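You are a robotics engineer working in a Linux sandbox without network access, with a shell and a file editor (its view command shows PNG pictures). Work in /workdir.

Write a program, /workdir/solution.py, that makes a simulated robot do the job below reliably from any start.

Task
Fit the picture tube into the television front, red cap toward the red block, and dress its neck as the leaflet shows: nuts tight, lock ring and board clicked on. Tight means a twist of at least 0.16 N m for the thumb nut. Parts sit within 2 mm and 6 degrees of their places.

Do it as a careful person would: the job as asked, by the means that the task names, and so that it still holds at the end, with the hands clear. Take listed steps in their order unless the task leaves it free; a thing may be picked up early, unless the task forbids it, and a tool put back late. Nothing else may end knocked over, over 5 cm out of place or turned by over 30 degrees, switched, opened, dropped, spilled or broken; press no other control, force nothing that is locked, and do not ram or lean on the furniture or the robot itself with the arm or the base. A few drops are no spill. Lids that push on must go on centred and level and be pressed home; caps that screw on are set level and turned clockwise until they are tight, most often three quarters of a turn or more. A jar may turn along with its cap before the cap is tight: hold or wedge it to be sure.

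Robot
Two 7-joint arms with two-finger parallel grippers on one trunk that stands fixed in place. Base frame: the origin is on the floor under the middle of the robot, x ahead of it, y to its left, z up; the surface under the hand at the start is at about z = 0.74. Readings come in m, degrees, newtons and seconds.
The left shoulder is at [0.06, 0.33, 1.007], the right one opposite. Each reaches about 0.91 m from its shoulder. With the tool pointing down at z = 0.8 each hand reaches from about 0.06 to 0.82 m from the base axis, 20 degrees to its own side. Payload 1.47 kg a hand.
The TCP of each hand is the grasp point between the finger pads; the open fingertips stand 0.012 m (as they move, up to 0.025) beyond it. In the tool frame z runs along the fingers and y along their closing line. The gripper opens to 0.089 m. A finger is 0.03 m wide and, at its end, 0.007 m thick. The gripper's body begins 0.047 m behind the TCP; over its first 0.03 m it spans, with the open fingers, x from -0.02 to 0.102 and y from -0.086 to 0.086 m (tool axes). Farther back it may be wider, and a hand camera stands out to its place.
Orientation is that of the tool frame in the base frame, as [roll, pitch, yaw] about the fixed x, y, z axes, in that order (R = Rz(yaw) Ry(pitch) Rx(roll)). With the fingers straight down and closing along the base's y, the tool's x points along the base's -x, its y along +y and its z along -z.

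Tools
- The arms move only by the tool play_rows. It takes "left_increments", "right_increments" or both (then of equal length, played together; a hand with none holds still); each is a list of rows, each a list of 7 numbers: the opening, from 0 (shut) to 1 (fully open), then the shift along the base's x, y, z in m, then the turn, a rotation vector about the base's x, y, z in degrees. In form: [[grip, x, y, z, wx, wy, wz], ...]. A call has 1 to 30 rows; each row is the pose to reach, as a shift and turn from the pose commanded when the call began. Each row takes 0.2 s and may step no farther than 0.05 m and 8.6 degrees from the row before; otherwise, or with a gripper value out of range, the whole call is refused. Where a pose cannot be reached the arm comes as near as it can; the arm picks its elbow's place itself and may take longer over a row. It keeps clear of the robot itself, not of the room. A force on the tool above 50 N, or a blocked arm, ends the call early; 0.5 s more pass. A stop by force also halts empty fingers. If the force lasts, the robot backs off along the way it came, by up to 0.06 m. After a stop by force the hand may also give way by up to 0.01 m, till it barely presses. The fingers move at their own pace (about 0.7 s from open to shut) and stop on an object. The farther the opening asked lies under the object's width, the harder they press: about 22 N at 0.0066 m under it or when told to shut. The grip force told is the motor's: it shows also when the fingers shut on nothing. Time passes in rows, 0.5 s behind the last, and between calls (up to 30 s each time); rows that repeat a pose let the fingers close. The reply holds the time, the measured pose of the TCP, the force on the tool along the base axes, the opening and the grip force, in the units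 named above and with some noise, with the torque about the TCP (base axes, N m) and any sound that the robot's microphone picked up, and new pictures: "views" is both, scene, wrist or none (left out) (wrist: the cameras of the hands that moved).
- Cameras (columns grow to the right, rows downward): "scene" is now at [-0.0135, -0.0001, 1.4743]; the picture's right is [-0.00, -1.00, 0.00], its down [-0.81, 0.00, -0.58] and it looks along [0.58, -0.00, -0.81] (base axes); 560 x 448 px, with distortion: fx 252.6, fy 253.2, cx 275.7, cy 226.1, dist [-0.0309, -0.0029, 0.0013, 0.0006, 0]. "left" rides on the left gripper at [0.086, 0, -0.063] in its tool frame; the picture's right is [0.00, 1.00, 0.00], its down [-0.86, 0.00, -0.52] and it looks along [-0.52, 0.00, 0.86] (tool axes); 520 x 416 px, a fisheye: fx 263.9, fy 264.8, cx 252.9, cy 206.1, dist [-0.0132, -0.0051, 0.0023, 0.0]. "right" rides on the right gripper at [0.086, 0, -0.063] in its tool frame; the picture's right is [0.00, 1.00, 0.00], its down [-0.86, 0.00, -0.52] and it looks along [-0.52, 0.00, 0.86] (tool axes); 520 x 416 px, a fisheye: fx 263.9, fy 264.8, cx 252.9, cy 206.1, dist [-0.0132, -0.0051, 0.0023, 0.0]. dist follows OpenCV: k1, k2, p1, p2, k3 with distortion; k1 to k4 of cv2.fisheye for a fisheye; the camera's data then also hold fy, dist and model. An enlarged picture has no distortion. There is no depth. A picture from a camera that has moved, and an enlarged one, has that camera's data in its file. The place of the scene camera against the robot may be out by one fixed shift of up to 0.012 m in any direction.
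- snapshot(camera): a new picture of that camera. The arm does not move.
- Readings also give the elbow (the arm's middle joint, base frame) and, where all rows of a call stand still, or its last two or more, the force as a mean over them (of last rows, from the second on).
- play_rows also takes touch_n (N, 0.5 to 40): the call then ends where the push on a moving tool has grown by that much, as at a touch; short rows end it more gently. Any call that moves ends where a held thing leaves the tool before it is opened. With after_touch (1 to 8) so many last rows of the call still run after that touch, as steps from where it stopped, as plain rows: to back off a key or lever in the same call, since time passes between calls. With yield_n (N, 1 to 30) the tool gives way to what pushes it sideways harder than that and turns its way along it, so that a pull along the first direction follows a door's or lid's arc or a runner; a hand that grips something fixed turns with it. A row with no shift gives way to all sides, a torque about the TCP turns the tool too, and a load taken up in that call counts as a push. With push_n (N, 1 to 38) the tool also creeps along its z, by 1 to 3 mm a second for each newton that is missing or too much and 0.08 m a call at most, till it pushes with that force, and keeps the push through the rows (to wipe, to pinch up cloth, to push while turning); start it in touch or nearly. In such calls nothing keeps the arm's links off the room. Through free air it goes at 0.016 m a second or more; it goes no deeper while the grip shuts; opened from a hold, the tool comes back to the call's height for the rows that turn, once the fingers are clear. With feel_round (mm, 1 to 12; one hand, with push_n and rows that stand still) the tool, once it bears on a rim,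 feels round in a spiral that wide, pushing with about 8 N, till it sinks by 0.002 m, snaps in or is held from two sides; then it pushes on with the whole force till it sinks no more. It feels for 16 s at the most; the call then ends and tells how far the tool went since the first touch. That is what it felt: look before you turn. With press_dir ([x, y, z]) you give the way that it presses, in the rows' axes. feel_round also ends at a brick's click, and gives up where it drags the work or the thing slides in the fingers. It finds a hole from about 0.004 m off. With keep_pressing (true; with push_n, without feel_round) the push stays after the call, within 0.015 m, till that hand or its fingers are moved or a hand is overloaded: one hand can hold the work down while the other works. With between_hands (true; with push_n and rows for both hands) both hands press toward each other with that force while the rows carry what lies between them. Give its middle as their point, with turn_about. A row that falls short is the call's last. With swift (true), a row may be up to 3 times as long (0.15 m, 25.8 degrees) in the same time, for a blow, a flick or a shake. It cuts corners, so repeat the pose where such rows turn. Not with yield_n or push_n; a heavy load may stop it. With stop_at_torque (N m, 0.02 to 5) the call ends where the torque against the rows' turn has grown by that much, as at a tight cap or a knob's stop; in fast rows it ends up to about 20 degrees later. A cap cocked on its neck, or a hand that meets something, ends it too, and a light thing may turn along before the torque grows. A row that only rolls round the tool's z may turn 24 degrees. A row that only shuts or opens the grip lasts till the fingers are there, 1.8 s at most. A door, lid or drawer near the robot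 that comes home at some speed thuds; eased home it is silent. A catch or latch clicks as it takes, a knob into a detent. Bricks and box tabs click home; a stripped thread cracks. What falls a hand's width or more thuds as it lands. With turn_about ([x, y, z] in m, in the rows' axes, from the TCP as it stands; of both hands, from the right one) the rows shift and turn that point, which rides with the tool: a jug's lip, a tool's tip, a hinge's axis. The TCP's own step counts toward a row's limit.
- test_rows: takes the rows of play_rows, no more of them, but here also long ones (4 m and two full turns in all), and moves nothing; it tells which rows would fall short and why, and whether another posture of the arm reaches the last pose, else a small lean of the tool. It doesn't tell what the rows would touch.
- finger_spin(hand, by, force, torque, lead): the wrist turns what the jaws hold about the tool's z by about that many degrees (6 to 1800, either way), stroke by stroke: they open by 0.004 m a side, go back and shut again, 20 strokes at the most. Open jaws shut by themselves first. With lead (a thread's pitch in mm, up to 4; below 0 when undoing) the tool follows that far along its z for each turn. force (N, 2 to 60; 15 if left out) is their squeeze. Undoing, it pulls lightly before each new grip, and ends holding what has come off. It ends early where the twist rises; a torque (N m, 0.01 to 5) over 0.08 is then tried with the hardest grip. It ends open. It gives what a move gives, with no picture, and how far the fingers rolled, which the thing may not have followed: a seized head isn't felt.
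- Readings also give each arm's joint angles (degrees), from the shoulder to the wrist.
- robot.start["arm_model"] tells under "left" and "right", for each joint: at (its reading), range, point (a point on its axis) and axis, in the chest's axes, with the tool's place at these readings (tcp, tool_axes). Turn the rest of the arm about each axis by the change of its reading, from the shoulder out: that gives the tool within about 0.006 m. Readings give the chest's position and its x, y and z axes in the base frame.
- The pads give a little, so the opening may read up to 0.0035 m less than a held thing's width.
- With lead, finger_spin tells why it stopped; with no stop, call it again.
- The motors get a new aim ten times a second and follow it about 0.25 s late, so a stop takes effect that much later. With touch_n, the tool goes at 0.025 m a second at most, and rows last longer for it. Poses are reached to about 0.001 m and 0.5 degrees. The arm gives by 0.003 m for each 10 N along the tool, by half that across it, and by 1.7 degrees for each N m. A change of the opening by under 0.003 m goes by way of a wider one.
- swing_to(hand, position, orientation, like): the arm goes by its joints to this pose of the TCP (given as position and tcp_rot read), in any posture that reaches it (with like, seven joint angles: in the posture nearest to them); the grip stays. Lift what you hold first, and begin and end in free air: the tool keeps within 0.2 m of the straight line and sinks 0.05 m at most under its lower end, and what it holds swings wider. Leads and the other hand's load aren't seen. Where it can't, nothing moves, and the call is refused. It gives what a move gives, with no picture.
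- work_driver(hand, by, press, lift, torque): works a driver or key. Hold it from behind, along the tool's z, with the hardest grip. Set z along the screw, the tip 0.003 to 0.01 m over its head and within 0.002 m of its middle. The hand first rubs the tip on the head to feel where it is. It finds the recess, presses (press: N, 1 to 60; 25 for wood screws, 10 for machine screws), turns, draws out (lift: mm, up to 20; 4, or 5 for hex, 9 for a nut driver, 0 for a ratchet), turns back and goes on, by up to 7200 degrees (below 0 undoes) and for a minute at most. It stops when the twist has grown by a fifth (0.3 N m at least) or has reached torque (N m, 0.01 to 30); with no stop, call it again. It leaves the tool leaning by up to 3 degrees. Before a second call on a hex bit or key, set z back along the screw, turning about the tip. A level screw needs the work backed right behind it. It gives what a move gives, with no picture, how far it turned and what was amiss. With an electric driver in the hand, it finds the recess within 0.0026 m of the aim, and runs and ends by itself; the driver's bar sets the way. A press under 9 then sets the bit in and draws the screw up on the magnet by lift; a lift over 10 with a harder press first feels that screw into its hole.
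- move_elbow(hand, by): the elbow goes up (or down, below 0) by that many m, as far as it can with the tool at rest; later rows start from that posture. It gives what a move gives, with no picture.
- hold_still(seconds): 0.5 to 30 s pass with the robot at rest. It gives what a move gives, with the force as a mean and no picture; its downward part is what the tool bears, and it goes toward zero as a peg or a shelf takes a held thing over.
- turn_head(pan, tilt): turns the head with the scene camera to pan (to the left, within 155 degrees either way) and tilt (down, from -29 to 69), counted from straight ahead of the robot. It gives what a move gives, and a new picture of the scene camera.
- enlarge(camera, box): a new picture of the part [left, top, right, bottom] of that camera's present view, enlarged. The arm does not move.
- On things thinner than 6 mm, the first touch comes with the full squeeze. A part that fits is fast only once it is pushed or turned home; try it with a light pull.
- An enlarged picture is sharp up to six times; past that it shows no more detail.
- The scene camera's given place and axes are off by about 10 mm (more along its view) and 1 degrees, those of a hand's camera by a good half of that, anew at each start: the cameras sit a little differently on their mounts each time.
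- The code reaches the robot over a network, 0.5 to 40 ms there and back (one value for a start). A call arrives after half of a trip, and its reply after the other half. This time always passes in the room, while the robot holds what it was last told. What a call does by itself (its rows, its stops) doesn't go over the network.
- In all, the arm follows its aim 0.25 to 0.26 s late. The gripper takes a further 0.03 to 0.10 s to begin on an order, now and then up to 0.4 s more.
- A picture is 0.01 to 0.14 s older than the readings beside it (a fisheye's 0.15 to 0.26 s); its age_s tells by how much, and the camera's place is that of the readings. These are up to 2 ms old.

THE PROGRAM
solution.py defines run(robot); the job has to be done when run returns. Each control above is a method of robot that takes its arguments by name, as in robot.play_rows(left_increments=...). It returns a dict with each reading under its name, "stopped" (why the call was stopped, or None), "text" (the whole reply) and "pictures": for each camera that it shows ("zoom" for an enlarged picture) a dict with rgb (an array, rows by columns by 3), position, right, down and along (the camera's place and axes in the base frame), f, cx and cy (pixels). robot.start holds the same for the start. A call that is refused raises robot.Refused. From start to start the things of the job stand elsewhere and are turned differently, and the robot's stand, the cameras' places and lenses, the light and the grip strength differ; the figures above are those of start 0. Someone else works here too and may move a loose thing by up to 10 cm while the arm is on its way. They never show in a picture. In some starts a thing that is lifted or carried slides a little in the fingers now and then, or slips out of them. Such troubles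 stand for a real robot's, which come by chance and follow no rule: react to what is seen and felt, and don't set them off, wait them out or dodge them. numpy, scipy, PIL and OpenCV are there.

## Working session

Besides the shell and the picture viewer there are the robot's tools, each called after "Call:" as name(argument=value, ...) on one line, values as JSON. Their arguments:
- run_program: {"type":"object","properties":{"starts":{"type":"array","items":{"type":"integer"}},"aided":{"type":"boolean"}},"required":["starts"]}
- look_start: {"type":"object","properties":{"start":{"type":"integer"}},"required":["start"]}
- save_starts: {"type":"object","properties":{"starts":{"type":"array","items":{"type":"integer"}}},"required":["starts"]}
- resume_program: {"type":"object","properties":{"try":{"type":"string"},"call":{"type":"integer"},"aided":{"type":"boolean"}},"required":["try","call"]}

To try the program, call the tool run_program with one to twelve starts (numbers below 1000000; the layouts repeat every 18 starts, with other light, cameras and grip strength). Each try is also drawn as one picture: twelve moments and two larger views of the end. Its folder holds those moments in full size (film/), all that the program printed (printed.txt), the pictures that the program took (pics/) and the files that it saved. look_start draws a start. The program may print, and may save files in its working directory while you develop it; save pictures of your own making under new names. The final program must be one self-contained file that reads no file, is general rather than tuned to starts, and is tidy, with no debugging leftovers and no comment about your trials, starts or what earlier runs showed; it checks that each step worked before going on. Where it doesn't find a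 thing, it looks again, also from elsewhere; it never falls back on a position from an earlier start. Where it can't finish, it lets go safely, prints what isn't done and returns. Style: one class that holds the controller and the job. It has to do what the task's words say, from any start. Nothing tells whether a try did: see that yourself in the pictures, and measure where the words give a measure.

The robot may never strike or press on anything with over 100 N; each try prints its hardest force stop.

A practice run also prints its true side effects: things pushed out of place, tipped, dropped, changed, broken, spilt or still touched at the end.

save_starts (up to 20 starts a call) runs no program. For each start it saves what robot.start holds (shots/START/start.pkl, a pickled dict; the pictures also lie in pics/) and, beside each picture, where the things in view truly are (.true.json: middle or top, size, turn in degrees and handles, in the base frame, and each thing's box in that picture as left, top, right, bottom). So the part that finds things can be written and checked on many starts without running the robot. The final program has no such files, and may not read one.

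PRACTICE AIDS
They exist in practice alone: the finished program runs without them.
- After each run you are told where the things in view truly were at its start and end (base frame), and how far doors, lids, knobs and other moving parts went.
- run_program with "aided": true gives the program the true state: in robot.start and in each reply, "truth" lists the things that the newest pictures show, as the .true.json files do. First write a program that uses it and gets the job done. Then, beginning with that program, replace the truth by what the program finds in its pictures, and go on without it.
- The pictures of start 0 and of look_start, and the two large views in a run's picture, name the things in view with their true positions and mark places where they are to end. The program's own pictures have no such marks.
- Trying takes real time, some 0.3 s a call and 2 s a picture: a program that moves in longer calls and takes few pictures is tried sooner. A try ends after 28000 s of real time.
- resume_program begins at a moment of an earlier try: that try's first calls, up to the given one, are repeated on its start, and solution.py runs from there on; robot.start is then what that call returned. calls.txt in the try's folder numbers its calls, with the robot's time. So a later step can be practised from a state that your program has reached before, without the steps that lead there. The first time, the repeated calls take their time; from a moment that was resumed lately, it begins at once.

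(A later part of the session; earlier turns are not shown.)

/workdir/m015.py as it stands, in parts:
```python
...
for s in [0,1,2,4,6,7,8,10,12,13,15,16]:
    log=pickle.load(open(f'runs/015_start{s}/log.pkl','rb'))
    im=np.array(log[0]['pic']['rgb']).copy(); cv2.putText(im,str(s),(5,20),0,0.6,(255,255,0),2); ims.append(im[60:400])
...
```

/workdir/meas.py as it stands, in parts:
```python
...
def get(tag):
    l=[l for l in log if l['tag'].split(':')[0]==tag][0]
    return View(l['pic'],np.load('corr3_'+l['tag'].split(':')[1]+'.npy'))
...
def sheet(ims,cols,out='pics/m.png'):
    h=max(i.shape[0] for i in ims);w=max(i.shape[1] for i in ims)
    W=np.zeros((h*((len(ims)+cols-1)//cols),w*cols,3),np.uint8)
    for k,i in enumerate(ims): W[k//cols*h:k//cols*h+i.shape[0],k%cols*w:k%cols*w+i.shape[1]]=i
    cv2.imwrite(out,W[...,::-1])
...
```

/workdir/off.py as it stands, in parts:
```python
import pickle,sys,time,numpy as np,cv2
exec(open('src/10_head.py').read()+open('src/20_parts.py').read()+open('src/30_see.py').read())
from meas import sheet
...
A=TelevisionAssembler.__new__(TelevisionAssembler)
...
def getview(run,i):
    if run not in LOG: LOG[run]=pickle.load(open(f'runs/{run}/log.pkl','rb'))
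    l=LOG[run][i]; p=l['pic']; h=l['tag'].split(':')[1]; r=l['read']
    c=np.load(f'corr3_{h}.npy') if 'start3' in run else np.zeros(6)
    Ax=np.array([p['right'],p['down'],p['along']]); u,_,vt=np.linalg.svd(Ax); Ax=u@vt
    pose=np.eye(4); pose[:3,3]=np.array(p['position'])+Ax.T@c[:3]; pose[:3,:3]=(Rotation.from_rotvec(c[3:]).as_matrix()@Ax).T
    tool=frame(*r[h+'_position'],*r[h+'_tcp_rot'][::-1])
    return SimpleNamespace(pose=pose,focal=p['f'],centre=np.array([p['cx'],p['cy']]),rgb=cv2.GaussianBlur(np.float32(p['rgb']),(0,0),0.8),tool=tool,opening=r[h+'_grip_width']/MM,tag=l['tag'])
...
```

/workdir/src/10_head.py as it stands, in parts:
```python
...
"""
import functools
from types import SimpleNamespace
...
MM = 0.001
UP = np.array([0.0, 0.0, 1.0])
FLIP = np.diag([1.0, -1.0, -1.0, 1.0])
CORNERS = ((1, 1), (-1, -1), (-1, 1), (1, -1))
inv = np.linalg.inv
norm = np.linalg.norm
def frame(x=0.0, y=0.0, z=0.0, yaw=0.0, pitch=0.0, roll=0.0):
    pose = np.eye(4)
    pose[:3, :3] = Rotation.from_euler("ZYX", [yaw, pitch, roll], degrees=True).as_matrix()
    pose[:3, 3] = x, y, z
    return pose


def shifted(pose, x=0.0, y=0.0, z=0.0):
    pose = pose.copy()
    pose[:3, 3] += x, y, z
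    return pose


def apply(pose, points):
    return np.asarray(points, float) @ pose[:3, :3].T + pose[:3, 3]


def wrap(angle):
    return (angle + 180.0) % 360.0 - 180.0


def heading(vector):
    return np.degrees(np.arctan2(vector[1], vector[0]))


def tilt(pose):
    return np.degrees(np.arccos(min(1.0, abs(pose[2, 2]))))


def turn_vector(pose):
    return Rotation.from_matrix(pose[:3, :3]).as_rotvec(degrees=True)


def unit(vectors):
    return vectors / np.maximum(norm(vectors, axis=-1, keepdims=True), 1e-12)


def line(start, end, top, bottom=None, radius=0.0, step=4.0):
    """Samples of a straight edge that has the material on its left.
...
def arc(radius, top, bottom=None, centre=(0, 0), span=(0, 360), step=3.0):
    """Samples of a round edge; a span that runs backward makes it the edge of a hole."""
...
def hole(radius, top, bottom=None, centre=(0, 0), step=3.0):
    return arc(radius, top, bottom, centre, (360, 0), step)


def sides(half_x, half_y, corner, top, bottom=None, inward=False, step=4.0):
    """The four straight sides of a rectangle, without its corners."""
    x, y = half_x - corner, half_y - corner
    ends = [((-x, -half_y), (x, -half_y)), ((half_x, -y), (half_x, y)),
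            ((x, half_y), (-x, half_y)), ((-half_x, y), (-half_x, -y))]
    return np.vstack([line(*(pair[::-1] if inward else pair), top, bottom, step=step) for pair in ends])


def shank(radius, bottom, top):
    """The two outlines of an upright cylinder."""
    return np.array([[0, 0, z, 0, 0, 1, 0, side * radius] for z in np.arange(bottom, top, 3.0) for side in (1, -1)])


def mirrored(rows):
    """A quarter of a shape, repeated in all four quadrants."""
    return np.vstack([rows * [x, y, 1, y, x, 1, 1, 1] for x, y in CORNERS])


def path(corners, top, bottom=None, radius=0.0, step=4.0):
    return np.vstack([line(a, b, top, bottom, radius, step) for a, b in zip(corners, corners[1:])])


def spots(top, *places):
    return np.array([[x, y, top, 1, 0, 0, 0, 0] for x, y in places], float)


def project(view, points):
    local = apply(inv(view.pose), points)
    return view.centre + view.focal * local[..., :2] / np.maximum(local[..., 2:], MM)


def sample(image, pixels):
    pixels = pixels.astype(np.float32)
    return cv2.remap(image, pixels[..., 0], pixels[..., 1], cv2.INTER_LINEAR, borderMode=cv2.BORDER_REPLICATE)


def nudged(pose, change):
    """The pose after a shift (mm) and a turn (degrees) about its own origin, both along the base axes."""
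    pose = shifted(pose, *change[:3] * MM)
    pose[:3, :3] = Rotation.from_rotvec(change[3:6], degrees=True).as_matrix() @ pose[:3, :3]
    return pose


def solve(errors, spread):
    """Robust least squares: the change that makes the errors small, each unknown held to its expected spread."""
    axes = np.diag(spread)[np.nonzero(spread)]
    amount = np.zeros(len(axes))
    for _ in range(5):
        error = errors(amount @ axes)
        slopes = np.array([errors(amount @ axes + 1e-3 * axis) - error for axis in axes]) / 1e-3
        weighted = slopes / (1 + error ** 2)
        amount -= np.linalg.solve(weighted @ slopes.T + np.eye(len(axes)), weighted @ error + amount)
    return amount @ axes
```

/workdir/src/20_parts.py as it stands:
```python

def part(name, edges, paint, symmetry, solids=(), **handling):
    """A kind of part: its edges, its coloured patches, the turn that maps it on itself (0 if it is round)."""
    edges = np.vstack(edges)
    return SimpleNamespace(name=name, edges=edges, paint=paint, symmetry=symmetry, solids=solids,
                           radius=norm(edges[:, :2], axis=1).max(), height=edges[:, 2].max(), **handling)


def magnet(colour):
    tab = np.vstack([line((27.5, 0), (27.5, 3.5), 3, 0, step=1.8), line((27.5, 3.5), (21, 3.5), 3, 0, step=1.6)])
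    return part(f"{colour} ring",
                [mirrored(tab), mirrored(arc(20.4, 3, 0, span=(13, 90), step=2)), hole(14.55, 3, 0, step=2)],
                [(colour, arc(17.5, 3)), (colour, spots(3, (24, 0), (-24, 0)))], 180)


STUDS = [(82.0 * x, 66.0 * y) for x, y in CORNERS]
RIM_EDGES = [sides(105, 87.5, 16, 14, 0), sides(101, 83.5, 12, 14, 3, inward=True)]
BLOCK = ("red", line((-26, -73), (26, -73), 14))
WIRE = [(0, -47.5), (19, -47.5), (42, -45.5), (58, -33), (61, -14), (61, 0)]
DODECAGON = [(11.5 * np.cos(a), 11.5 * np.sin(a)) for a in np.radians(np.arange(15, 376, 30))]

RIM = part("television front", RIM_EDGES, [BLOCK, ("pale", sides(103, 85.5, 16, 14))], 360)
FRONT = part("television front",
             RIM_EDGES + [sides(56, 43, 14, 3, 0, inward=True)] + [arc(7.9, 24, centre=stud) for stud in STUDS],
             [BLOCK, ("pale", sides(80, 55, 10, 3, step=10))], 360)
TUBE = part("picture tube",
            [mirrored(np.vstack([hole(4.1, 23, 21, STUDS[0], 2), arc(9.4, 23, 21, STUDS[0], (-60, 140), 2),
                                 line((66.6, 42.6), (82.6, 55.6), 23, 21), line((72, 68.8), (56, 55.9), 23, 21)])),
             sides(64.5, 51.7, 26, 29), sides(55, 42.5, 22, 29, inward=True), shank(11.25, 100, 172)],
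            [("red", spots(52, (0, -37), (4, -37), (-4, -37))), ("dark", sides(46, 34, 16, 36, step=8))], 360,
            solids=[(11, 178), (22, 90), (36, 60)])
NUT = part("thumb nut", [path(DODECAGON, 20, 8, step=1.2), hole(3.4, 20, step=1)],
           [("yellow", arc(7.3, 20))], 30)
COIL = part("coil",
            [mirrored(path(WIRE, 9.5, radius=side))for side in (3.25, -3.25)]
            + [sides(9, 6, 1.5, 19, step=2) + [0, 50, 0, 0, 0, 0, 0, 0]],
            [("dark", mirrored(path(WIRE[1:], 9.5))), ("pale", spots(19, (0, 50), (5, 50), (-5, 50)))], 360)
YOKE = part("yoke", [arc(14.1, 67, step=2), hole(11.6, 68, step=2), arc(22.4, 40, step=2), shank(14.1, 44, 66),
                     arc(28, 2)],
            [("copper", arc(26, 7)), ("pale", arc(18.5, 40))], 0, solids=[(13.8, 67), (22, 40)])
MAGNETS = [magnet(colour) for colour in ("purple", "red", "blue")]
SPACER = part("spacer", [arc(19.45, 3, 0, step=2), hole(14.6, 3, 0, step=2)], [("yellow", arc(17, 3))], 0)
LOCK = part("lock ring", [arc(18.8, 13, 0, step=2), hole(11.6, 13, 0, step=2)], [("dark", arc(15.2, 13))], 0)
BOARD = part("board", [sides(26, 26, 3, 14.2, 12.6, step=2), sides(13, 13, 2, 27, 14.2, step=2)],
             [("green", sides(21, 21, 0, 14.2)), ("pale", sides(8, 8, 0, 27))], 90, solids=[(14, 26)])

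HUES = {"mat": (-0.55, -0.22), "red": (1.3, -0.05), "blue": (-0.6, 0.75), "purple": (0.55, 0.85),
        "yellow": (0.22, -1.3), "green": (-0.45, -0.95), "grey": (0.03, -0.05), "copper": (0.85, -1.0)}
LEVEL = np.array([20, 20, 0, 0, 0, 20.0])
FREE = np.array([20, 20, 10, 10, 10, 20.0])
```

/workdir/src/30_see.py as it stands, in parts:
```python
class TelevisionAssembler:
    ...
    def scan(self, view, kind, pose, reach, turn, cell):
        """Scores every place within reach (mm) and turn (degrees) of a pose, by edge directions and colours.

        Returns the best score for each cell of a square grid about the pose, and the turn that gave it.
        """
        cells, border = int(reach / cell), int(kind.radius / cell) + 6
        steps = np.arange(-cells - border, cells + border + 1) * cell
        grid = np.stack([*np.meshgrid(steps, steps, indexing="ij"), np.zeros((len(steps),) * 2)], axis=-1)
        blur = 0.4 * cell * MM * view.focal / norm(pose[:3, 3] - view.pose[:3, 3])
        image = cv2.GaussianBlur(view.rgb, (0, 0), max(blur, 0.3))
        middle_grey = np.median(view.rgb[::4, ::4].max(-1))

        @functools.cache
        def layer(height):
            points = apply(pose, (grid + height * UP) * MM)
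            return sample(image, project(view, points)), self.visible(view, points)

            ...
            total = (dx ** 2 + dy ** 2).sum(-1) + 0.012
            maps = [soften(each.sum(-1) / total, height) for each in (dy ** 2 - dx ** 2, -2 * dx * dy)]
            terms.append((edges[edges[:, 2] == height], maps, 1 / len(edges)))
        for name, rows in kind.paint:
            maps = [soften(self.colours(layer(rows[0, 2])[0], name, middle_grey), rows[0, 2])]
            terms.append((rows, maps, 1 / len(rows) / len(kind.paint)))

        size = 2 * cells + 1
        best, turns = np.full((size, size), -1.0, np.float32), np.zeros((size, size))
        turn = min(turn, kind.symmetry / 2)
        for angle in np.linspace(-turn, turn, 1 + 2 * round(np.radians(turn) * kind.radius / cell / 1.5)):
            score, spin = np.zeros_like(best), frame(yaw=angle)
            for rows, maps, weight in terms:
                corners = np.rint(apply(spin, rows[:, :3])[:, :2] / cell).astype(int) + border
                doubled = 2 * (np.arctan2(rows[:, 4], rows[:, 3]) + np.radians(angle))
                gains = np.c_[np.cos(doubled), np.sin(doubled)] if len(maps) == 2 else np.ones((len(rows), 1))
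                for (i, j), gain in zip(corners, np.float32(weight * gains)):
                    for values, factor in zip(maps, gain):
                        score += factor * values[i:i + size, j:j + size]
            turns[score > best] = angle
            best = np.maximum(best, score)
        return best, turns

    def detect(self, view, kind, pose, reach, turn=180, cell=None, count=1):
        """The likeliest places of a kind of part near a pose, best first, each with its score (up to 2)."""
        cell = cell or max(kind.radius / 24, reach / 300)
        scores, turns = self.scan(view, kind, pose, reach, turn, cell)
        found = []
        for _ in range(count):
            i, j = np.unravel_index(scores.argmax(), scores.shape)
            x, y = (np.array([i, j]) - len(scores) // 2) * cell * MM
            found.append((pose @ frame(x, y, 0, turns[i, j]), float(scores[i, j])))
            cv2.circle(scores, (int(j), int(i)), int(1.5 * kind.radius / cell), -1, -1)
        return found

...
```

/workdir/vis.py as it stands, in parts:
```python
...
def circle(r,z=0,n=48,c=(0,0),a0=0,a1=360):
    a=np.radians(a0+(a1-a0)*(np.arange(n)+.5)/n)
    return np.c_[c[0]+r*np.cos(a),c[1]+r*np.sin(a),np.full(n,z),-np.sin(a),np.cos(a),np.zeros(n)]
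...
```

```bash
cd /workdir && python - <<'EOF'
s=open('src/20_parts.py').read()
a=s.index('def magnet'); b=s.index('HUES =')
s=s[:a]+'''def magnet(colour):
    tab = np.vstack([line((27.3, 0), (27.3, 3.2), 3, 0, step=1.6), line((27, 3.5), (21, 3.5), 3, 0, step=1.6)])
    return part(f"{colour} ring",
                [mirrored(tab), mirrored(arc(20.45, 3, 0, span=(13, 90), step=2)), hole(14.6, 3, 0, step=2)],
                [(colour, arc(17.5, 3)), (colour, spots(3, (24, 0), (-24, 0)))], 180)


STUDS = [(82.0 * x, 66.0 * y) for x, y in CORNERS]
RIM_EDGES = [sides(105, 87.5, 16, 14.2, 0), sides(101, 83.5, 12, 14.2, 3.2, inward=True)]
BLOCK = ("red", line((-26, -73), (26, -73), 14))
WIRE = [(10, -47.9), (19, -47.9), (42.1, -46), (58.2, -33.2), (60.5, -14), (60.5, 0)]
DODECAGON = [(11.5 * np.cos(a), 11.5 * np.sin(a)) for a in np.radians(np.arange(15, 376, 30))]
TRACES = np.vstack([line(a, b, 14, step=1.5) for a, b in [
    ((5, -19.8), (-20, -19.8)), ((8.5, -25.3), (17.5, -16)), ((17.7, -15), (17.7, -2)), ((20.3, -14), (20.3, 1)),
    ((6, 20), (6, 14)), ((9.9, 14), (9.9, 20)), ((11, 20), (11, 14)), ((15, 14), (15, 20)), ((-16.6, 8), (-16.6, 0))]])

RIM = part("television front", RIM_EDGES, [BLOCK, ("pale", sides(103, 85.5, 16, 14))], 360, solids=[(13, 189)])
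FRONT = part("television front",
             RIM_EDGES + [sides(56, 43, 14, 3.1, 0, inward=True)] + [arc(7.9, 24.2, centre=stud) for stud in STUDS],
             [BLOCK, ("pale", sides(80, 55, 10, 3, step=10))], 360)
TUBE = part("picture tube",
            [mirrored(np.vstack([hole(4.05, 22.8, 20.6, STUDS[0], 2), arc(9.4, 22.8, 20.6, STUDS[0], (-60, 140), 2),
                                 line((66.3, 43), (78.3, 52.7), 22.8, 20.6), line((72.3, 68.5), (56.3, 55.6), 22.8, 20.6),
                                 line((64, 0), (64, 16), 30.3), line((24, 51.55), (0, 51.55), 30.3),
                                 line((54.9, 16), (54.9, 0), 30.3), line((0, 42.4), (24, 42.4), 30.3)])),
             shank(11.15, 100, 172)],
            [("red", spots(52, (0, -37), (4, -37), (-4, -37))), ("dark", sides(46, 34, 16, 36, step=8))], 360,
            solids=[(11, 178), (22, 90), (36, 60)])
NUT = part("thumb nut", [path(DODECAGON, 20, 9, step=1.2), hole(3.4, 20, step=1)], [("yellow", arc(7.3, 20))], 30)
COIL = part("coil",
            [mirrored(path(WIRE, 3.5, radius=side)) for side in (3.12, -3.12)]
            + [sides(8.9, 5.9, 1.5, 17.3, step=2) + [0, 50.4, 0, 0, 0, 0, 0, 0]],
            [("dark", mirrored(path(WIRE, 3.5))), ("pale", spots(17.3, (0, 50), (5, 50), (-5, 50)))], 360)
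YOKE = part("yoke", [arc(14.15, 67.1, step=2), hole(11.6, 68, step=2), arc(22.45, 40, 37, step=2),
                     shank(14.25, 44, 66), arc(28.2, 0.3)],
            [("copper", arc(26, 7)), ("pale", arc(18.5, 40))], 0, solids=[(13.8, 67), (22, 37)])
MAGNETS = [magnet(colour) for colour in ("purple", "red", "blue")]
SPACER = part("spacer", [arc(19.48, 3, 0, step=2), hole(14.6, 3, 0, step=2)], [("yellow", arc(17, 3))], 0)
LOCK = part("lock ring", [arc(18.75, 12.9, 0, step=2), hole(11.6, 12.9, 6, step=2)], [("dark", arc(15.2, 13))], 0)
BOARD = part("board", [sides(26, 26, 3, 14, 12.4, step=2), sides(12, 12, 2, 27, step=2)],
             [("green", sides(21, 21, 0, 14)), ("pale", sides(8, 8, 0, 27))], 90, solids=[(14, 26)])

'''+s[b:]
open('src/20_parts.py','w').write(s)

s=open('src/30_see.py').read()
s=s.replace('''        cells, border = int(reach / cell), int(kind.radius / cell) + 6
        steps = np.arange(-cells - border, cells + border + 1) * cell
        grid = np.stack([*np.meshgrid(steps, steps, indexing="ij"), np.zeros((len(steps),) * 2)], axis=-1)
''','''        cells, border = np.int32(np.broadcast_to(reach, 2) / cell), int(kind.radius / cell) + 6
        steps = [np.arange(-count - border, count + border + 1) * cell for count in cells]
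        grid = np.stack(np.meshgrid(*steps, 0.0, indexing="ij"), axis=-1)[:, :, 0]
''')
s=s.replace('np.full((size, size), -1.0, np.float32), np.zeros((size, size))','np.full(size, -1.0, np.float32), np.zeros(size)')
s=s.replace('values[i:i + size, j:j + size]','values[i:i + size[0], j:j + size[1]]')
s=s.replace('cell = cell or max(kind.radius / 24, reach / 300)','cell = cell or max(kind.radius / 24, np.max(reach) / 350)')
s=s.replace('x, y = (np.array([i, j]) - len(scores) // 2) * cell * MM','x, y = (np.array([i, j]) - np.array(scores.shape) // 2) * cell * MM')
open('src/30_see.py','w').write(s)
EOF
cat > t2.py <<'EOF'
from off import *
import json
def merged(tiles,f=760,size=(1500,900)):
    pose=np.eye(4); pose[:3,:3]=np.array([[0,-1,0],[-1,0,0],[0,0,-1.]]).T; pose[:3,3]=tiles[0]['position']
    c=np.array([750,1000.]); canvas=np.zeros((size[1],size[0],3),np.uint8)
    K=np.array([[f,0,c[0]],[0,f,c[1]],[0,0,1]])
    for t in tiles:
        H=np.array([[t['f'],0,t['cx']],[0,t['f'],t['cy']],[0,0,1]])@np.array([t['right'],t['down'],t['along']])@pose[:3,:3]@inv(K)
        cv2.warpPerspective(np.array(t['rgb']),H,size,canvas,cv2.INTER_LINEAR|cv2.WARP_INVERSE_MAP,cv2.BORDER_TRANSPARENT)
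    return SimpleNamespace(pose=pose,focal=f,centre=c,rgb=cv2.GaussianBlur(np.float32(canvas),(0,0),0.5),tool=None)
names={'television front':'television front','picture tube':'picture tube','coil':'degaussing coil','yoke':'deflection yoke','spacer':'spacer ring','thumb nut':'thumb nut','lock ring':'lock ring'}
ims=[]
for s in map(int,sys.argv[1:]):
    log=pickle.load(open(f'runs/015_start{s}/log.pkl','rb')); v=merged([l['pic'] for l in log[1:]])
    T=json.load(open(f'shots/{s}/pics/000_scene.true.json'))['things']
    t0=time.time(); off=0; line_=[]; im=np.uint8(v.rgb).copy()
    for k,n,z in[(FRONT,1,0),(TUBE,1,0),(NUT,4,0),(COIL,1,0),(YOKE,1,0)]+[(m,2,.008) for m in MAGNETS]+[(SPACER,1,.008),(LOCK,1,0),(BOARD,1,0)]:
        f=A.detect(v,k,frame(.53,0.03,.747+z),(330,620),count=n+1)
        tr=[t for t in T if t['name']==names.get(k.name,k.name.replace(' ring',' magnet ring'))]
        e=[]
        for p,sc in f[:n]:
            q=project(v,p[:3,3]); cv2.circle(im,tuple(map(int,q)),int(k.radius),(255,0,255),1)
            if tr:
                t=min(tr,key=lambda t:norm(p[:2,3]-off-t['centre'][:2])); d=p[:2,3]-t['centre'][:2]
                if k is FRONT: off=d
                e.append('%.0f'%(norm(d-off)*1000)+('/%.0f'%wrap(heading(p[:,0])-t['yaw']) if k.symmetry==360 else ''))
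        line_.append('%s %.2f>%.2f [%s]'%(k.name.split()[0][:5],f[n-1][1],f[n][1],' '.join(e)))
    print(s,np.round(off*1000),'%.1fs'%(time.time()-t0),'; '.join(line_)); ims.append(cv2.resize(im,(780,468),interpolation=cv2.INTER_AREA))
sheet(ims[:6],2)
EOF
python t2.py 0 1 8 10 12 16 2 4 6 7 13 15
```

```text
0 [-7.  3.] 19.9s telev 1.61>0.78 [0/-3]; pictu 1.41>0.74 [3/-1]; thumb 1.74>1.27 [7 7 7 8]; coil 1.72>1.17 [6/2]; yoke 1.27>0.73 [4]; purpl 1.72>0.77 [6 6]; red 1.71>0.84 [7 6]; blue 1.70>1.08 [6 5]; space 1.84>1.21 [5]; lock 1.66>1.18 [6]; board 1.64>0.97 []
1 [12. -6.] 24.3s telev 1.57>0.90 [0/0]; pictu 1.41>0.71 [4/0]; thumb 1.70>1.27 [4 4 5 6]; coil 1.76>1.19 [6/-1]; yoke 1.33>0.72 [4]; purpl 1.69>0.80 [4 4]; red 1.73>0.76 [3 4]; blue 1.69>1.09 [3 4]; space 1.84>1.20 [5]; lock 1.67>1.17 [6]; board 1.58>0.83 []
8 [28. 11.] 23.4s telev 1.60>0.87 [0/0]; pictu 1.31>0.75 [9/0]; thumb 1.72>0.65 [5 8 9 11]; coil 1.73>1.14 [2/-2]; yoke 1.06>0.69 [4]; purpl 1.71>0.77 [1 1]; red 1.68>0.77 [1 1]; blue 1.74>0.77 [2 1]; space 1.73>0.73 [2]; lock 1.63>1.20 [2]; board 1.49>0.90 []
10 [-17.   7.] 17.2s telev 1.51>0.82 [0/0]; pictu 1.45>0.73 [4/0]; thumb 1.72>1.22 [5 7 5 6]; coil 1.64>1.26 [5/0]; yoke 1.30>0.72 [5]; purpl 1.67>0.79 [5 6]; red 1.73>0.78 [5 5]; blue 1.71>1.02 [4 5]; space 1.82>1.16 [5]; lock 1.69>1.25 [6]; board 1.55>0.85 []
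12 [-14.   2.] 22.1s telev 1.63>0.88 [0/0]; pictu 1.45>0.73 [6/0]; thumb 1.72>1.24 [4 3 5 4]; coil 1.77>1.23 [6/0]; yoke 1.15>0.72 [5]; purpl 1.64>0.79 [3 2]; red 1.74>0.75 [5 1]; blue 1.71>0.80 [2 3]; space 1.82>1.19 [2]; lock 1.64>1.17 [4]; board 1.58>0.86 []
16 [ 5. 18.] 21.6s telev 1.60>0.82 [0/2]; pictu 1.17>0.69 [6/0]; thumb 1.72>1.19 [5 7 8 11]; coil 1.69>1.20 [13/-1]; yoke 1.16>0.73 [10]; purpl 1.68>0.76 [10 10]; red 1.72>0.85 [7 12]; blue 1.72>0.76 [9 13]; space 1.63>0.88 [9]; lock 1.64>1.26 [13]; board 1.50>0.84 []
2 [10. -9.] 20.7s telev 1.54>0.82 [0/0]; pictu 1.43>0.65 [4/0]; thumb 1.73>1.25 [5 6 4 5]; coil 1.70>1.19 [4/-2]; yoke 1.24>0.74 [4]; purpl 1.72>0.80 [1 1]; red 1.75>0.76 [2 1]; blue 1.73>0.88 [2 1]; space 1.81>1.16 [2]; lock 1.64>1.17 [2]; board 1.60>0.96 []
4 [-11.   4.] 19.7s telev 1.57>0.82 [0/0]; pictu 1.44>0.71 [3/0]; thumb 1.72>1.15 [7 8 8 7]; coil 1.71>1.26 [10/1]; yoke 1.20>0.70 [4]; purpl 1.62>0.77 [5 5]; red 1.62>0.74 [6 4]; blue 1.67>0.77 [5 6]; space 1.54>0.74 [4]; lock 1.64>1.24 [6]; board 1.55>0.83 []
6 [-22.  -9.] 16.7s telev 1.54>0.88 [0/0]; pictu 1.43>0.68 [7/0]; thumb 1.74>1.25 [5 9 3 8]; coil 1.73>1.29 [10/2]; yoke 1.30>0.74 [3]; purpl 1.69>0.80 [9 6]; red 1.75>0.77 [8 5]; blue 1.72>1.13 [11 4]; space 1.77>1.16 [5]; lock 1.68>1.23 [10]; board 1.59>0.93 []
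7 [ 2. 31.] 18.8s telev 1.62>0.83 [0/0]; pictu 1.28>0.72 [5/-1]; thumb 1.70>1.24 [3 3 4 3]; coil 1.75>1.21 [9/1]; yoke 1.25>0.74 [3]; purpl 1.67>0.78 [3 5]; red 1.70>0.76 [3 2]; blue 1.74>0.95 [2 6]; space 1.79>1.17 [2]; lock 1.62>1.20 [5]; board 1.61>0.87 []
13 [-1. 14.] 24.1s telev 1.45>0.84 [0/-3]; pictu 1.38>0.73 [2/0]; thumb 1.70>0.67 [2 6 4 4]; coil 1.65>1.18 [8/3]; yoke 1.18>0.76 [7]; purpl 1.64>0.78 [8 11]; red 1.70>0.74 [10 7]; blue 1.68>0.78 [10 6]; space 1.76>0.74 [7]; lock 1.64>1.41 [12]; board 1.48>0.84 []
15 [-7.  2.] 23.8s telev 1.58>0.90 [0/-0]; pictu 1.40>0.77 [4/0]; thumb 1.75>1.27 [5 5 5 5]; coil 1.73>1.21 [5/-1]; yoke 1.23>0.71 [4]; purpl 1.63>0.79 [4 5]; red 1.71>0.83 [5 4]; blue 1.70>0.79 [5 4]; space 1.85>1.18 [3]; lock 1.64>1.18 [5]; board 1.57>0.88 []
```

```bash
cd /workdir && grep -h -o "'heard[^}]*" runs/01[34]_start3/printed.txt | sort | uniq -c | head; grep -h -o "left_grip_width.*" runs/012_start3/calls.txt | head -2; grep -h -o " \(touch\|force\|torque\|twist\|the \)[^{]*" runs/01[1234]_start3/printed.txt | cut -c1-150 | sort | uniq -c | sort -rn | head -20; sed -n 1,40p runs/012_start3/printed.txt | cut -c1-220
```

```text
      1 'heard': 'snap', 'stops so far': '1, the hardest at 50 N'
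      1 'heard': 'snap', 'stops so far': '1, the hardest at 50 N', 'stopped in row 13 (right hand)': "the force on the tool changed by as much as was asked; the commanded pose now lies on the row's line, as far along as the tool got"
     40  the hardest at 50 N'}
     13  the force on the tool changed by as much as was asked; the commanded pose now lies on the row's line, as far along as the tool got 
     12  the hardest at 50 N
     11  force on the tool changed by as much as was asked; the commanded pose now lies on the row's line, as far along as the tool got"}
      1  torque grew by the amount asked; the commanded pose is now the measured one'}
      1  the torque grew by the amount asked; the commanded pose is now the measured one 
      1  the torque grew by the amount asked; the commanded pose is now the measured one
      1  the tool's z of: [350.0, -40.0]
      1  the hardest at 50 N', 'stopped in row 20 (left hand)': "the force on the tool changed by as much as was asked; the commanded pose now lies on the row
      1  the hardest at 50 N', 'stopped in row 13 (right hand)': "the force on the tool changed by as much as was asked; the commanded pose now lies on the ro
err [ 0.   0.3 -0.2] t 169.1 left [0.3993, 0.0977, 0.8117] [179.9, 0.0, 130.3] J7 168.7 F [0.29, -0.44, -0.12] M [0.0, 0.0, 0.0] w 0.0319 0.0 None {}
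err [ 0.  -0.1  0.1] t 169.8 left [0.3993, 0.0973, 0.8081] [179.9, 0.0, 130.3] J7 169.1 F [-0.9, 0.2, 0.1] M [0.0, 0.04, 0.01] w 0.0319 0.1 None {}
err [-0.1 -0.1 -0.8] t 170.7 left [0.3992, 0.0973, 0.8072] [179.9, 0.0, 130.3] J7 169.3 F [0.2, -0.41, 0.27] M [0.0, -0.01, 0.01] w 0.0227 25.4 None {}
err [-1.5  0.8 -1. ] t 173.6 left [0.3978, 0.0982, 0.807] [179.9, 0.3, 19.8] J7 60.5 F [-2.81, -0.77, 0.09] M [-0.03, 0.0, 0.01] w 0.0227 25.2 None {}
err [-0.3  0.8  0.1] t 174.5 left [0.399, 0.0982, 0.8081] [179.9, 0.3, 19.8] J7 60.3 F [-0.75, -0.23, -0.47] M [-0.03, 0.0, 0.02] w 0.0322 0.1 None {}
err [-0.5  0.6  0.1] t 176.0 left [0.3988, 0.098, 0.8081] [179.9, 0.0, 130.2] J7 168.9 F [0.1, -0.8, 0.2] M [0.0, 0.04, 0.0] w 0.0322 0.0 None {}
err [-0.3  0.6  0.2] t 177.3 left [0.399, 0.098, 0.8082] [179.9, 0.0, 130.1] J7 168.9 F [0.16, 0.01, 0.09] M [0.03, 0.03, 0.04] w 0.022 25.9 None {}
err [-0.7  0.9 -0.2] t 180.2 left [0.3986, 0.0983, 0.8078] [-179.9, 0.1, 19.7] J7 60.6 F [-0.85, 2.06, 0.48] M [0.0, 0.01, 0.01] w 0.0215 25.8 None {}
err [-0.9 -0.4 -0.2] t 181.1 left [0.3984, 0.097, 0.8078] [-179.9, 0.1, 19.7] J7 60.8 F [-0.11, 0.71, 0.32] M [-0.02, 0.0, -0.01] w 0.0315 0.0 None {}
err [-0.4 -0.3 -0.5] t 182.7 left [0.3989, 0.0971, 0.8075] [180.0, 0.2, 130.1] J7 168.6 F [-0.2, 0.3, 0.6] M [0.02, 0.03, -0.03] w 0.0315 0.0 None {}
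err [-0.3  0.  -0.4] t 183.6 left [0.399, 0.0974, 0.8076] [180.0, 0.2, 130.1] J7 168.6 F [0.24, 0.7, 0.23] M [-0.02, -0.01, 0.02] w 0.0228 25.8 None {}
err [-1.9  0.3 -0.7] t 186.4 left [0.3974, 0.0977, 0.8073] [-179.9, 0.2, 19.7] J7 60.6 F [-2.51, 0.1, 0.78] M [0.01, -0.02, -0.02] w 0.0228 25.7 None {}
err [ 0.5  0.4 -0.4] t 187.3 left [0.3998, 0.0978, 0.8076] [-180.0, 0.2, 19.8] J7 60.6 F [-0.79, 0.0, -0.42] M [0.01, 0.02, -0.01] w 0.0318 0.1 None {}
err [ 0.2  0.3 -0.9] t 188.9 left [0.3995, 0.0977, 0.8071] [179.9, -0.1, 130.0] J7 168.9 F [0.6, 0.6, 0.3] M [0.01, -0.01, -0.01] w 0.0318 0.0 None {}
err [-0.5  0.5 -0.9] t 189.8 left [0.3988, 0.0979, 0.8071] [179.9, -0.1, 130.1] J7 169.0 F [-0.17, 0.06, 0.05] M [-0.01, 0.02, 0.06] w 0.0223 25.8 None {}
err [-1.   0.9 -1.3] t 192.7 left [0.3983, 0.0983, 0.8067] [-179.7, 0.1, 19.9] J7 61.3 F [-1.71, 1.73, 0.08] M [-0.02, -0.05, 0.01] w 0.0217 25.5 None {}
err [-0.3  0.4 -0.8] t 193.6 left [0.399, 0.0978, 0.8072] [-179.7, 0.1, 19.8] J7 61.3 F [-0.37, 0.4, -0.03] M [0.0, 0.03, 0.01] w 0.0319 0.1 None {}
err [-0.3  0.5 -0.7] t 195.1 left [0.399, 0.0979, 0.8073] [179.9, 0.1, 130.3] J7 169.2 F [0.1, -0.5, -0.1] M [0.02, -0.01, 0.05] w 0.0319 0.0 None {}
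err [-0.4  0.4 -0.6] t 196.0 left [0.3989, 0.0978, 0.8074] [179.9, 0.1, 129.8] J7 168.7 F [-0.25, 0.03, 0.3] M [0.0, -0.01, 0.04] w 0.0226 25.8 None {}
err [-1.5  0.7 -0.9] t 198.9 left [0.3978, 0.0981, 0.8071] [179.9, 0.3, 19.6] J7 60.2 F [-3.07, 0.35, 1.01] M [-0.04, -0.02, 0.03] w 0.0226 25.8 None {}
err [-0.4  0.8 -1.1] t 199.8 left [0.3989, 0.0982, 0.8069] [179.9, 0.3, 20.1] J7 60.7 F [-0.61, -0.26, -0.07] M [0.01, -0.01, 0.0] w 0.0321 0.1 None {}
err [-1.3  0.8  0.4] t 201.3 left [0.398, 0.0982, 0.8084] [-179.8, 0.2, 130.2] J7 168.4 F [-0.1, -0.4, 0.1] M [0.0, -0.02, -0.02] w 0.0321 0.0 None {}
err [-1.1  0.9  0.5] t 202.2 left [0.3982, 0.0983, 0.8085] [-179.9, 0.2, 129.7] J7 167.9 F [0.71, 0.2, 0.4] M [-0.04, -0.01, 0.01] w 0.022 25.7 None {}
err [-1.1  0.5  0.4] t 203.6 left [0.3982, 0.0979, 0.8084] [-179.9, 0.2, 94.3] J7 132.8 F [1.0, 0.5, 0.1] M [-0.03, 0.01, -0.1] w 0.0211 25.4 stopped in row 5 (left hand): the torque grew by the amount asked; the command
t: 203.6
left_position: [0.3982, 0.0979, 0.8084]
left_tcp_rot: [-179.9, 0.2, 94.3]
left_force: [1.0, 0.5, 0.1]
left_moment: [-0.03, 0.01, -0.1]
left_grip_width: 0.0211
left_finger_force: 25.4
left_joint angles: [-0.3, 5.9, 34.3, 140.8, -5.6, 34.4, 132.8]
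left_elbow: [0.1354, 0.2987, 1.2948]
right_position: [0.3291, -0.4508, 1.05]
right_tcp_rot: [-179.9, 0.0, 90.2]
right_force: [-1.3, 0.2, -0.8]
right_moment: [0.02, -0.01, -0.01]
right_grip_width: 0.0886
right_finger_force: 0.1
right_joint angles: [31.4, -49.5, -36.6, 133.5, -26.9, 89.8, -84.4]
```

```bash
cd /workdir && python - <<'EOF'
s=open('src/10_head.py').read()
s=s.replace('''def apply(pose, points):
    return np.asarray(points, float) @ pose[:3, :3].T + pose[:3, 3]
''','''def apply(pose, points):
    return (np.reshape(points, (-1, 3)) @ pose[:3, :3].T + pose[:3, 3]).reshape(np.shape(points))
''')
s=s.replace('''def unit(vectors):''','''def gap(pose, other):
    """How far two poses are apart, in mm and in degrees."""
    return norm(pose[:3, 3] - other[:3, 3]) / MM, norm(turn_vector(pose @ inv(other)))


def between(start, goal, step=40.0, turn=8.0, spin=None):
    """Poses from start to goal, at most step (mm) and turn (degrees) apart, easing in and out.

    spin is the turn about the vertical, where it is not to go the shortest way.
    """
    if spin is None:
        spin = wrap(heading(goal[:, 0]) - heading(start[:, 0]))
    slant = turn_vector(inv(frame(yaw=spin) @ start) @ goal)
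    count = int(np.ceil(max(gap(start, goal)[0] / step, (abs(spin) + norm(slant)) / turn, 0.01)))
    shares = np.cumsum([0.5] + [1.0] * (count - 1) + [0.5]) / count
    poses = []
    for share in shares:
        pose = frame(yaw=spin * share) @ start
        pose[:3, :3] = pose[:3, :3] @ Rotation.from_rotvec(slant * share, degrees=True).as_matrix()
        pose[:3, 3] = start[:3, 3] + share * (goal[:3, 3] - start[:3, 3])
        poses.append(pose)
    return poses


def camera_pose(picture):
    pose = frame(*picture["position"])
    pose[:3, :3] = Rotation.from_matrix(np.transpose([picture[axis] for axis in ("right", "down", "along")])).as_matrix()
    return pose


def unit(vectors):''')
open('src/10_head.py','w').write(s)

s=open('src/20_parts.py').read()
a=s.index('def part('); b=s.index('def magnet')
s=s[:a]+'''def part(name, edges, paint, symmetry, solids=(), **handling):
    """A kind of part.

    edges, paint (coloured patches) and solids (radius and top of what hides edges) tell how it looks;
    symmetry is the turn that maps its outline on itself, 0 if it is round. Of the handling, width is where
    the fingers hold it, hold the place of the fingertips, yaws and leans the ways the hand may stand, fits
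    the turn between equally good seats, entry the height over the front from which it is lowered, press
    the force that seats it, and rest the height at which it waits over the mat.
    """
    edges = np.vstack(edges)
    usual = dict(yaws=range(0, 360, 30), leans=(0, -8, 8), fits=symmetry or 30, entry=NECK_TOP, press=4.0,
                 rest=0.0, snaps=False, play=0.0)
    return SimpleNamespace(name=name, edges=edges, paint=paint, symmetry=symmetry, solids=solids,
                           radius=norm(edges[:, :2], axis=1).max(),
                           height=max([edges[:, 2].max()] + [top for _, top in solids]), **usual | handling)


'''+s[b:]
s=s.replace('''(colour, spots(3, (24, 0), (-24, 0)))], 180)''','''(colour, spots(3, (24, 0), (-24, 0)))], 180,
                width=40.9, hold=(0, 0, -0.3), yaws=(0, 180), rest=8.0)''')
s=s.replace('STUDS = [','NECK_TOP = 189.0\nSTUDS = [')
s=s.replace('solids=[(13, 189)])','solids=[(13, NECK_TOP)])')
s=s.replace('solids=[(11, 178), (22, 90), (36, 60)])','solids=[(6, 185), (11, 178), (22, 90), (36, 60)],\n            width=22.4, hold=(0, 0, 133), leans=(0,), entry=15.0, press=8.0)')
s=s.replace('[("yellow", arc(7.3, 20))], 30)','[("yellow", arc(7.3, 20))], 30,\n           width=22.4, hold=(0, 0, 8), leans=(0,), entry=35.0, press=2.5)')
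s=s.replace('(5, 50), (-5, 50)))], 360)','(5, 50), (-5, 50)))], 360,\n            width=18.2, hold=(0, 58, 8.5), yaws=(90, 270), leans=(0, 7, 9, -8), entry=NECK_TOP + 1, play=20.0)')
s=s.replace('solids=[(13.8, 67), (22, 37)])','solids=[(13.8, 67), (22, 37)],\n            width=28.5, hold=(0, 0, 48), leans=(0, -8, -14), press=7.0)')
s=s.replace('[("yellow", arc(17, 3))], 0)','[("yellow", arc(17, 3))], 0,\n              width=38.9, hold=(0, 0, -0.3), rest=8.0)')
s=s.replace('[("dark", arc(15.2, 13))], 0)','[("dark", arc(15.2, 13))], 0,\n            width=38.0, hold=(0, 0, 3.5), press=12.0, snaps=True)')
s=s.replace('90, solids=[(14, 26)])','90, solids=[(14, 26)],\n             width=26.1, hold=(0, 0, 17), yaws=range(0, 360, 90), fits=360, press=16.0, snaps=True)')
s=s.replace('''HUES =''','''# The leaflet: each part with the place of its foot in the front's frame.
STEPS = ([(TUBE, (0, 0, 4))] + [(NUT, (*stud, 32)) for stud in STUDS] + [(COIL, (0, 0, 34)), (YOKE, (0, 0, 78))]
         + [(MAGNETS[layer // 2], (0, 0, 118 + 3 * layer)) for layer in range(6)]
         + [(SPACER, (0, 0, 136)), (LOCK, (0, 0, 140)), (BOARD, (0, 0, 181))])
LOWEST_RING = 124.0
NUT_DOWN = 27.0

HANDS = {"left": 1, "right": -1}
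FULL_OPENING = 89.0
TABLE = 0.74
WORKSPACE = ((0.18, 0.9), (-0.66, 0.72))
HUES =''')
open('src/20_parts.py','w').write(s)
EOF
cat > src/30_see.py <<'EOF'


class TelevisionAssembler:
    """Controls both arms and carries out the leaflet."""

    def __init__(self, robot):
        self.robot = robot
        self.state = robot.start
        self.lens = dict(robot.start["pictures"])
        self.aim = {hand: self.tool(hand) for hand in HANDS}
        self.opening = dict.fromkeys(HANDS, FULL_OPENING)
        self.mount = {hand: inv(self.tool(hand)) @ camera_pose(self.lens[hand]) for hand in HANDS}
        self.stated_mount = dict(self.mount)
        self.shoulder = {hand: np.add(self.state["chest position"], [0.06, 0.33 * side, 0])
                         for hand, side in HANDS.items()}
        self.todo = list(STEPS)
        self.front = frame(z=TABLE)
        self.neck = np.zeros(3)
        self.mat = None
        self.scene_shift = np.zeros(3)
        self.loose, self.fitted = [], []
        self.load = None
        self.clicked = False

    # ---- Measuring parts in pictures

    def enlarge(self, camera, pose, points):
        """A sharp, undistorted picture of the points, by a camera that stands at pose."""
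        lens = self.lens[camera]
        local = apply(inv(pose), points)
        off_axis = norm(local[:, :2], axis=1)
        angle = np.arctan2(off_axis, local[:, 2])
        distance = angle if lens.get("model") == "fisheye" else np.tan(np.minimum(angle, 1.3))
        pixels = [lens["cx"], lens["cy"]] + lens["f"] * unit(local[:, :2]) * distance[:, None]
        size = np.array(np.shape(lens["rgb"])[1::-1])
        low, high = np.clip(pixels.min(0) - 4, 0, size), np.clip(pixels.max(0) + 4, 0, size)
        half = np.maximum((high - low) / 2, 44)
        middle = np.clip((low + high) / 2, half, size - half)
        box = [int(edge) for edge in (*(middle - half), *(middle + half))]
        return self.robot.enlarge(camera=camera, box=box)["pictures"]["zoom"]

    def photograph(self, hand, points, margin):
        """The hand camera's view of the points, with a margin (mm) round them."""
        tool = self.tool(hand)
        points = np.vstack([points + np.array([x, y, 0]) * margin * MM for x, y in CORNERS])
        picture = self.enlarge(hand, tool @ self.mount[hand], points)
        tool[:3, :3] = (camera_pose(picture) @ inv(self.stated_mount[hand]))[:3, :3]
        return SimpleNamespace(rgb=cv2.GaussianBlur(np.float32(picture["rgb"]), (0, 0), 0.8), focal=picture["f"],
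                               centre=np.array([picture["cx"], picture["cy"]]), pose=tool @ self.mount[hand],
                               tool=tool, opening=self.width(hand))

    def overview(self):
        """The whole workspace, put together from enlargements of the scene camera as if it looked straight down."""
        self.state = self.robot.turn_head(pan=0, tilt=55)
        stated = camera_pose(self.state["pictures"]["scene"])
        (near, far), (right, left) = WORKSPACE
        view = SimpleNamespace(pose=frame(*stated[:3, 3] + self.scene_shift, -90) @ FLIP, focal=760.0,
                               centre=np.zeros(2), tool=None)
        view.centre = -project(view, [far, left, TABLE])
        width, height = np.int32(project(view, [near, right, TABLE]))
        canvas = np.zeros((height, width, 3), np.uint8)
        to_ray = view.pose[:3, :3] @ inv([[view.focal, 0, view.centre[0]], [0, view.focal, view.centre[1]], [0, 0, 1]])
        for xs in pairwise(np.linspace(near, far, 3)):
            for ys in pairwise(np.linspace(right, left, 4)):
                tile = self.enlarge("scene", stated, np.array([[x, y, TABLE] for x in xs for y in ys]))
                to_pixel = [[tile["f"], 0, tile["cx"]], [0, tile["f"], tile["cy"]], [0, 0, 1]] @ camera_pose(tile)[:3, :3].T
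                cv2.warpPerspective(np.array(tile["rgb"], np.uint8), to_pixel @ to_ray, (width, height), canvas,
                                    cv2.INTER_LINEAR | cv2.WARP_INVERSE_MAP, cv2.BORDER_TRANSPARENT)
        view.rgb = np.float32(canvas)
        return view

    @staticmethod
    def hand_boxes(opening):
        """The hand as boxes in the tool frame (mm), two corners each; the fingers come first."""
        half = opening / 2
        finger = [[(-15, half, -30), (15, half + 8, 24)], [(-9, half, -30), (9, half + 15, 12)],
                  [(-16, half, -47), (16, half + 24, -14)], [(-10, 0, -100), (10, half + 42, -47)]]
        body = [[(-24, -42, -125), (24, 42, -47)], [(-56, -16, -125), (0, 16, -80)],
                [(0, -22, -125), (112, 22, -60)], [(-48, -48, -300), (48, 48, -135)]]
        return np.sort(np.vstack([finger, np.array(finger) * [1, -1, 1], body]), axis=1)

    def visible(self, view, points):
        """Which points lie in the picture and not behind a finger."""
        pixels = project(view, points)
        seen = ((pixels > 4) & (pixels < np.array(view.rgb.shape[1::-1]) - 5)).all(-1)
        if view.tool is not None:
            eye = apply(inv(view.tool), view.pose[:3, 3]) / MM
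            sight = apply(inv(view.tool), points) / MM - eye + 1e-9
            for low, high in self.hand_boxes(view.opening - 0.6)[:9]:
                ends = np.stack([(low - eye) / sight, (high - eye) / sight])
                enters, leaves = ends.min(0).max(-1), ends.max(0).min(-1)
                seen &= (enters > leaves) | (enters > 1) | (leaves < 0)
        return seen

    def contour(self, view, kind, pose, reach):
        """The points (m, in the part's frame) where a part shows a clear edge, and the tangents there."""
        eye = apply(inv(pose), view.pose[:3, 3]) / MM
        points, tangents, drop, rod = np.split(kind.edges, [3, 6, 7], axis=1)
        points = points + rod * unit(np.cross(tangents, eye - points))
        facing = (np.cross(tangents, UP) * unit(eye - points)).sum(1)
        wall = facing * drop[:, 0] * view.focal / norm(eye - points, axis=1)
        wide = wall > 1.5 * reach + 1
        top = wide | (wall < 0.7)
        points = np.vstack([points[top], (points - drop * UP)[wide]])
        tangents = np.vstack([tangents[top], tangents[wide]])
        seen = self.visible(view, apply(pose, points * MM))
        sight = eye - points
        for radius, height in kind.solids:
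            way = sight[:, :2] * ((height - points[:, 2]) / sight[:, 2])[:, None]
            along = np.clip(-(points[:, :2] * way).sum(1) / ((way ** 2).sum(1) + 1e-9), 0, 1)
            seen &= (norm(points[:, :2] + along[:, None] * way, axis=1) > radius) | (points[:, 2] > height - 0.5)
        return points[seen] * MM, tangents[seen]

    def match(self, view, kind, pose, reach):
        """Pairs the contour with the edges that the picture shows within reach (pixels) of it."""
        points, tangents = self.contour(view, kind, pose, reach)
        if len(points) < 10:
            return None
        pixels = project(view, apply(pose, points))
        along = unit(project(view, apply(pose, points + 1e-4 * tangents)) - pixels)
        normals = along[:, ::-1] * [1, -1]
        steps = np.arange(-reach - 1, reach + 1.01, 0.5)
        across = pixels[:, None] + steps[:, None] * normals[:, None]
        profile = np.mean([sample(view.rgb, across + side * along[:, None]) for side in (-2, 0, 2)], axis=0)
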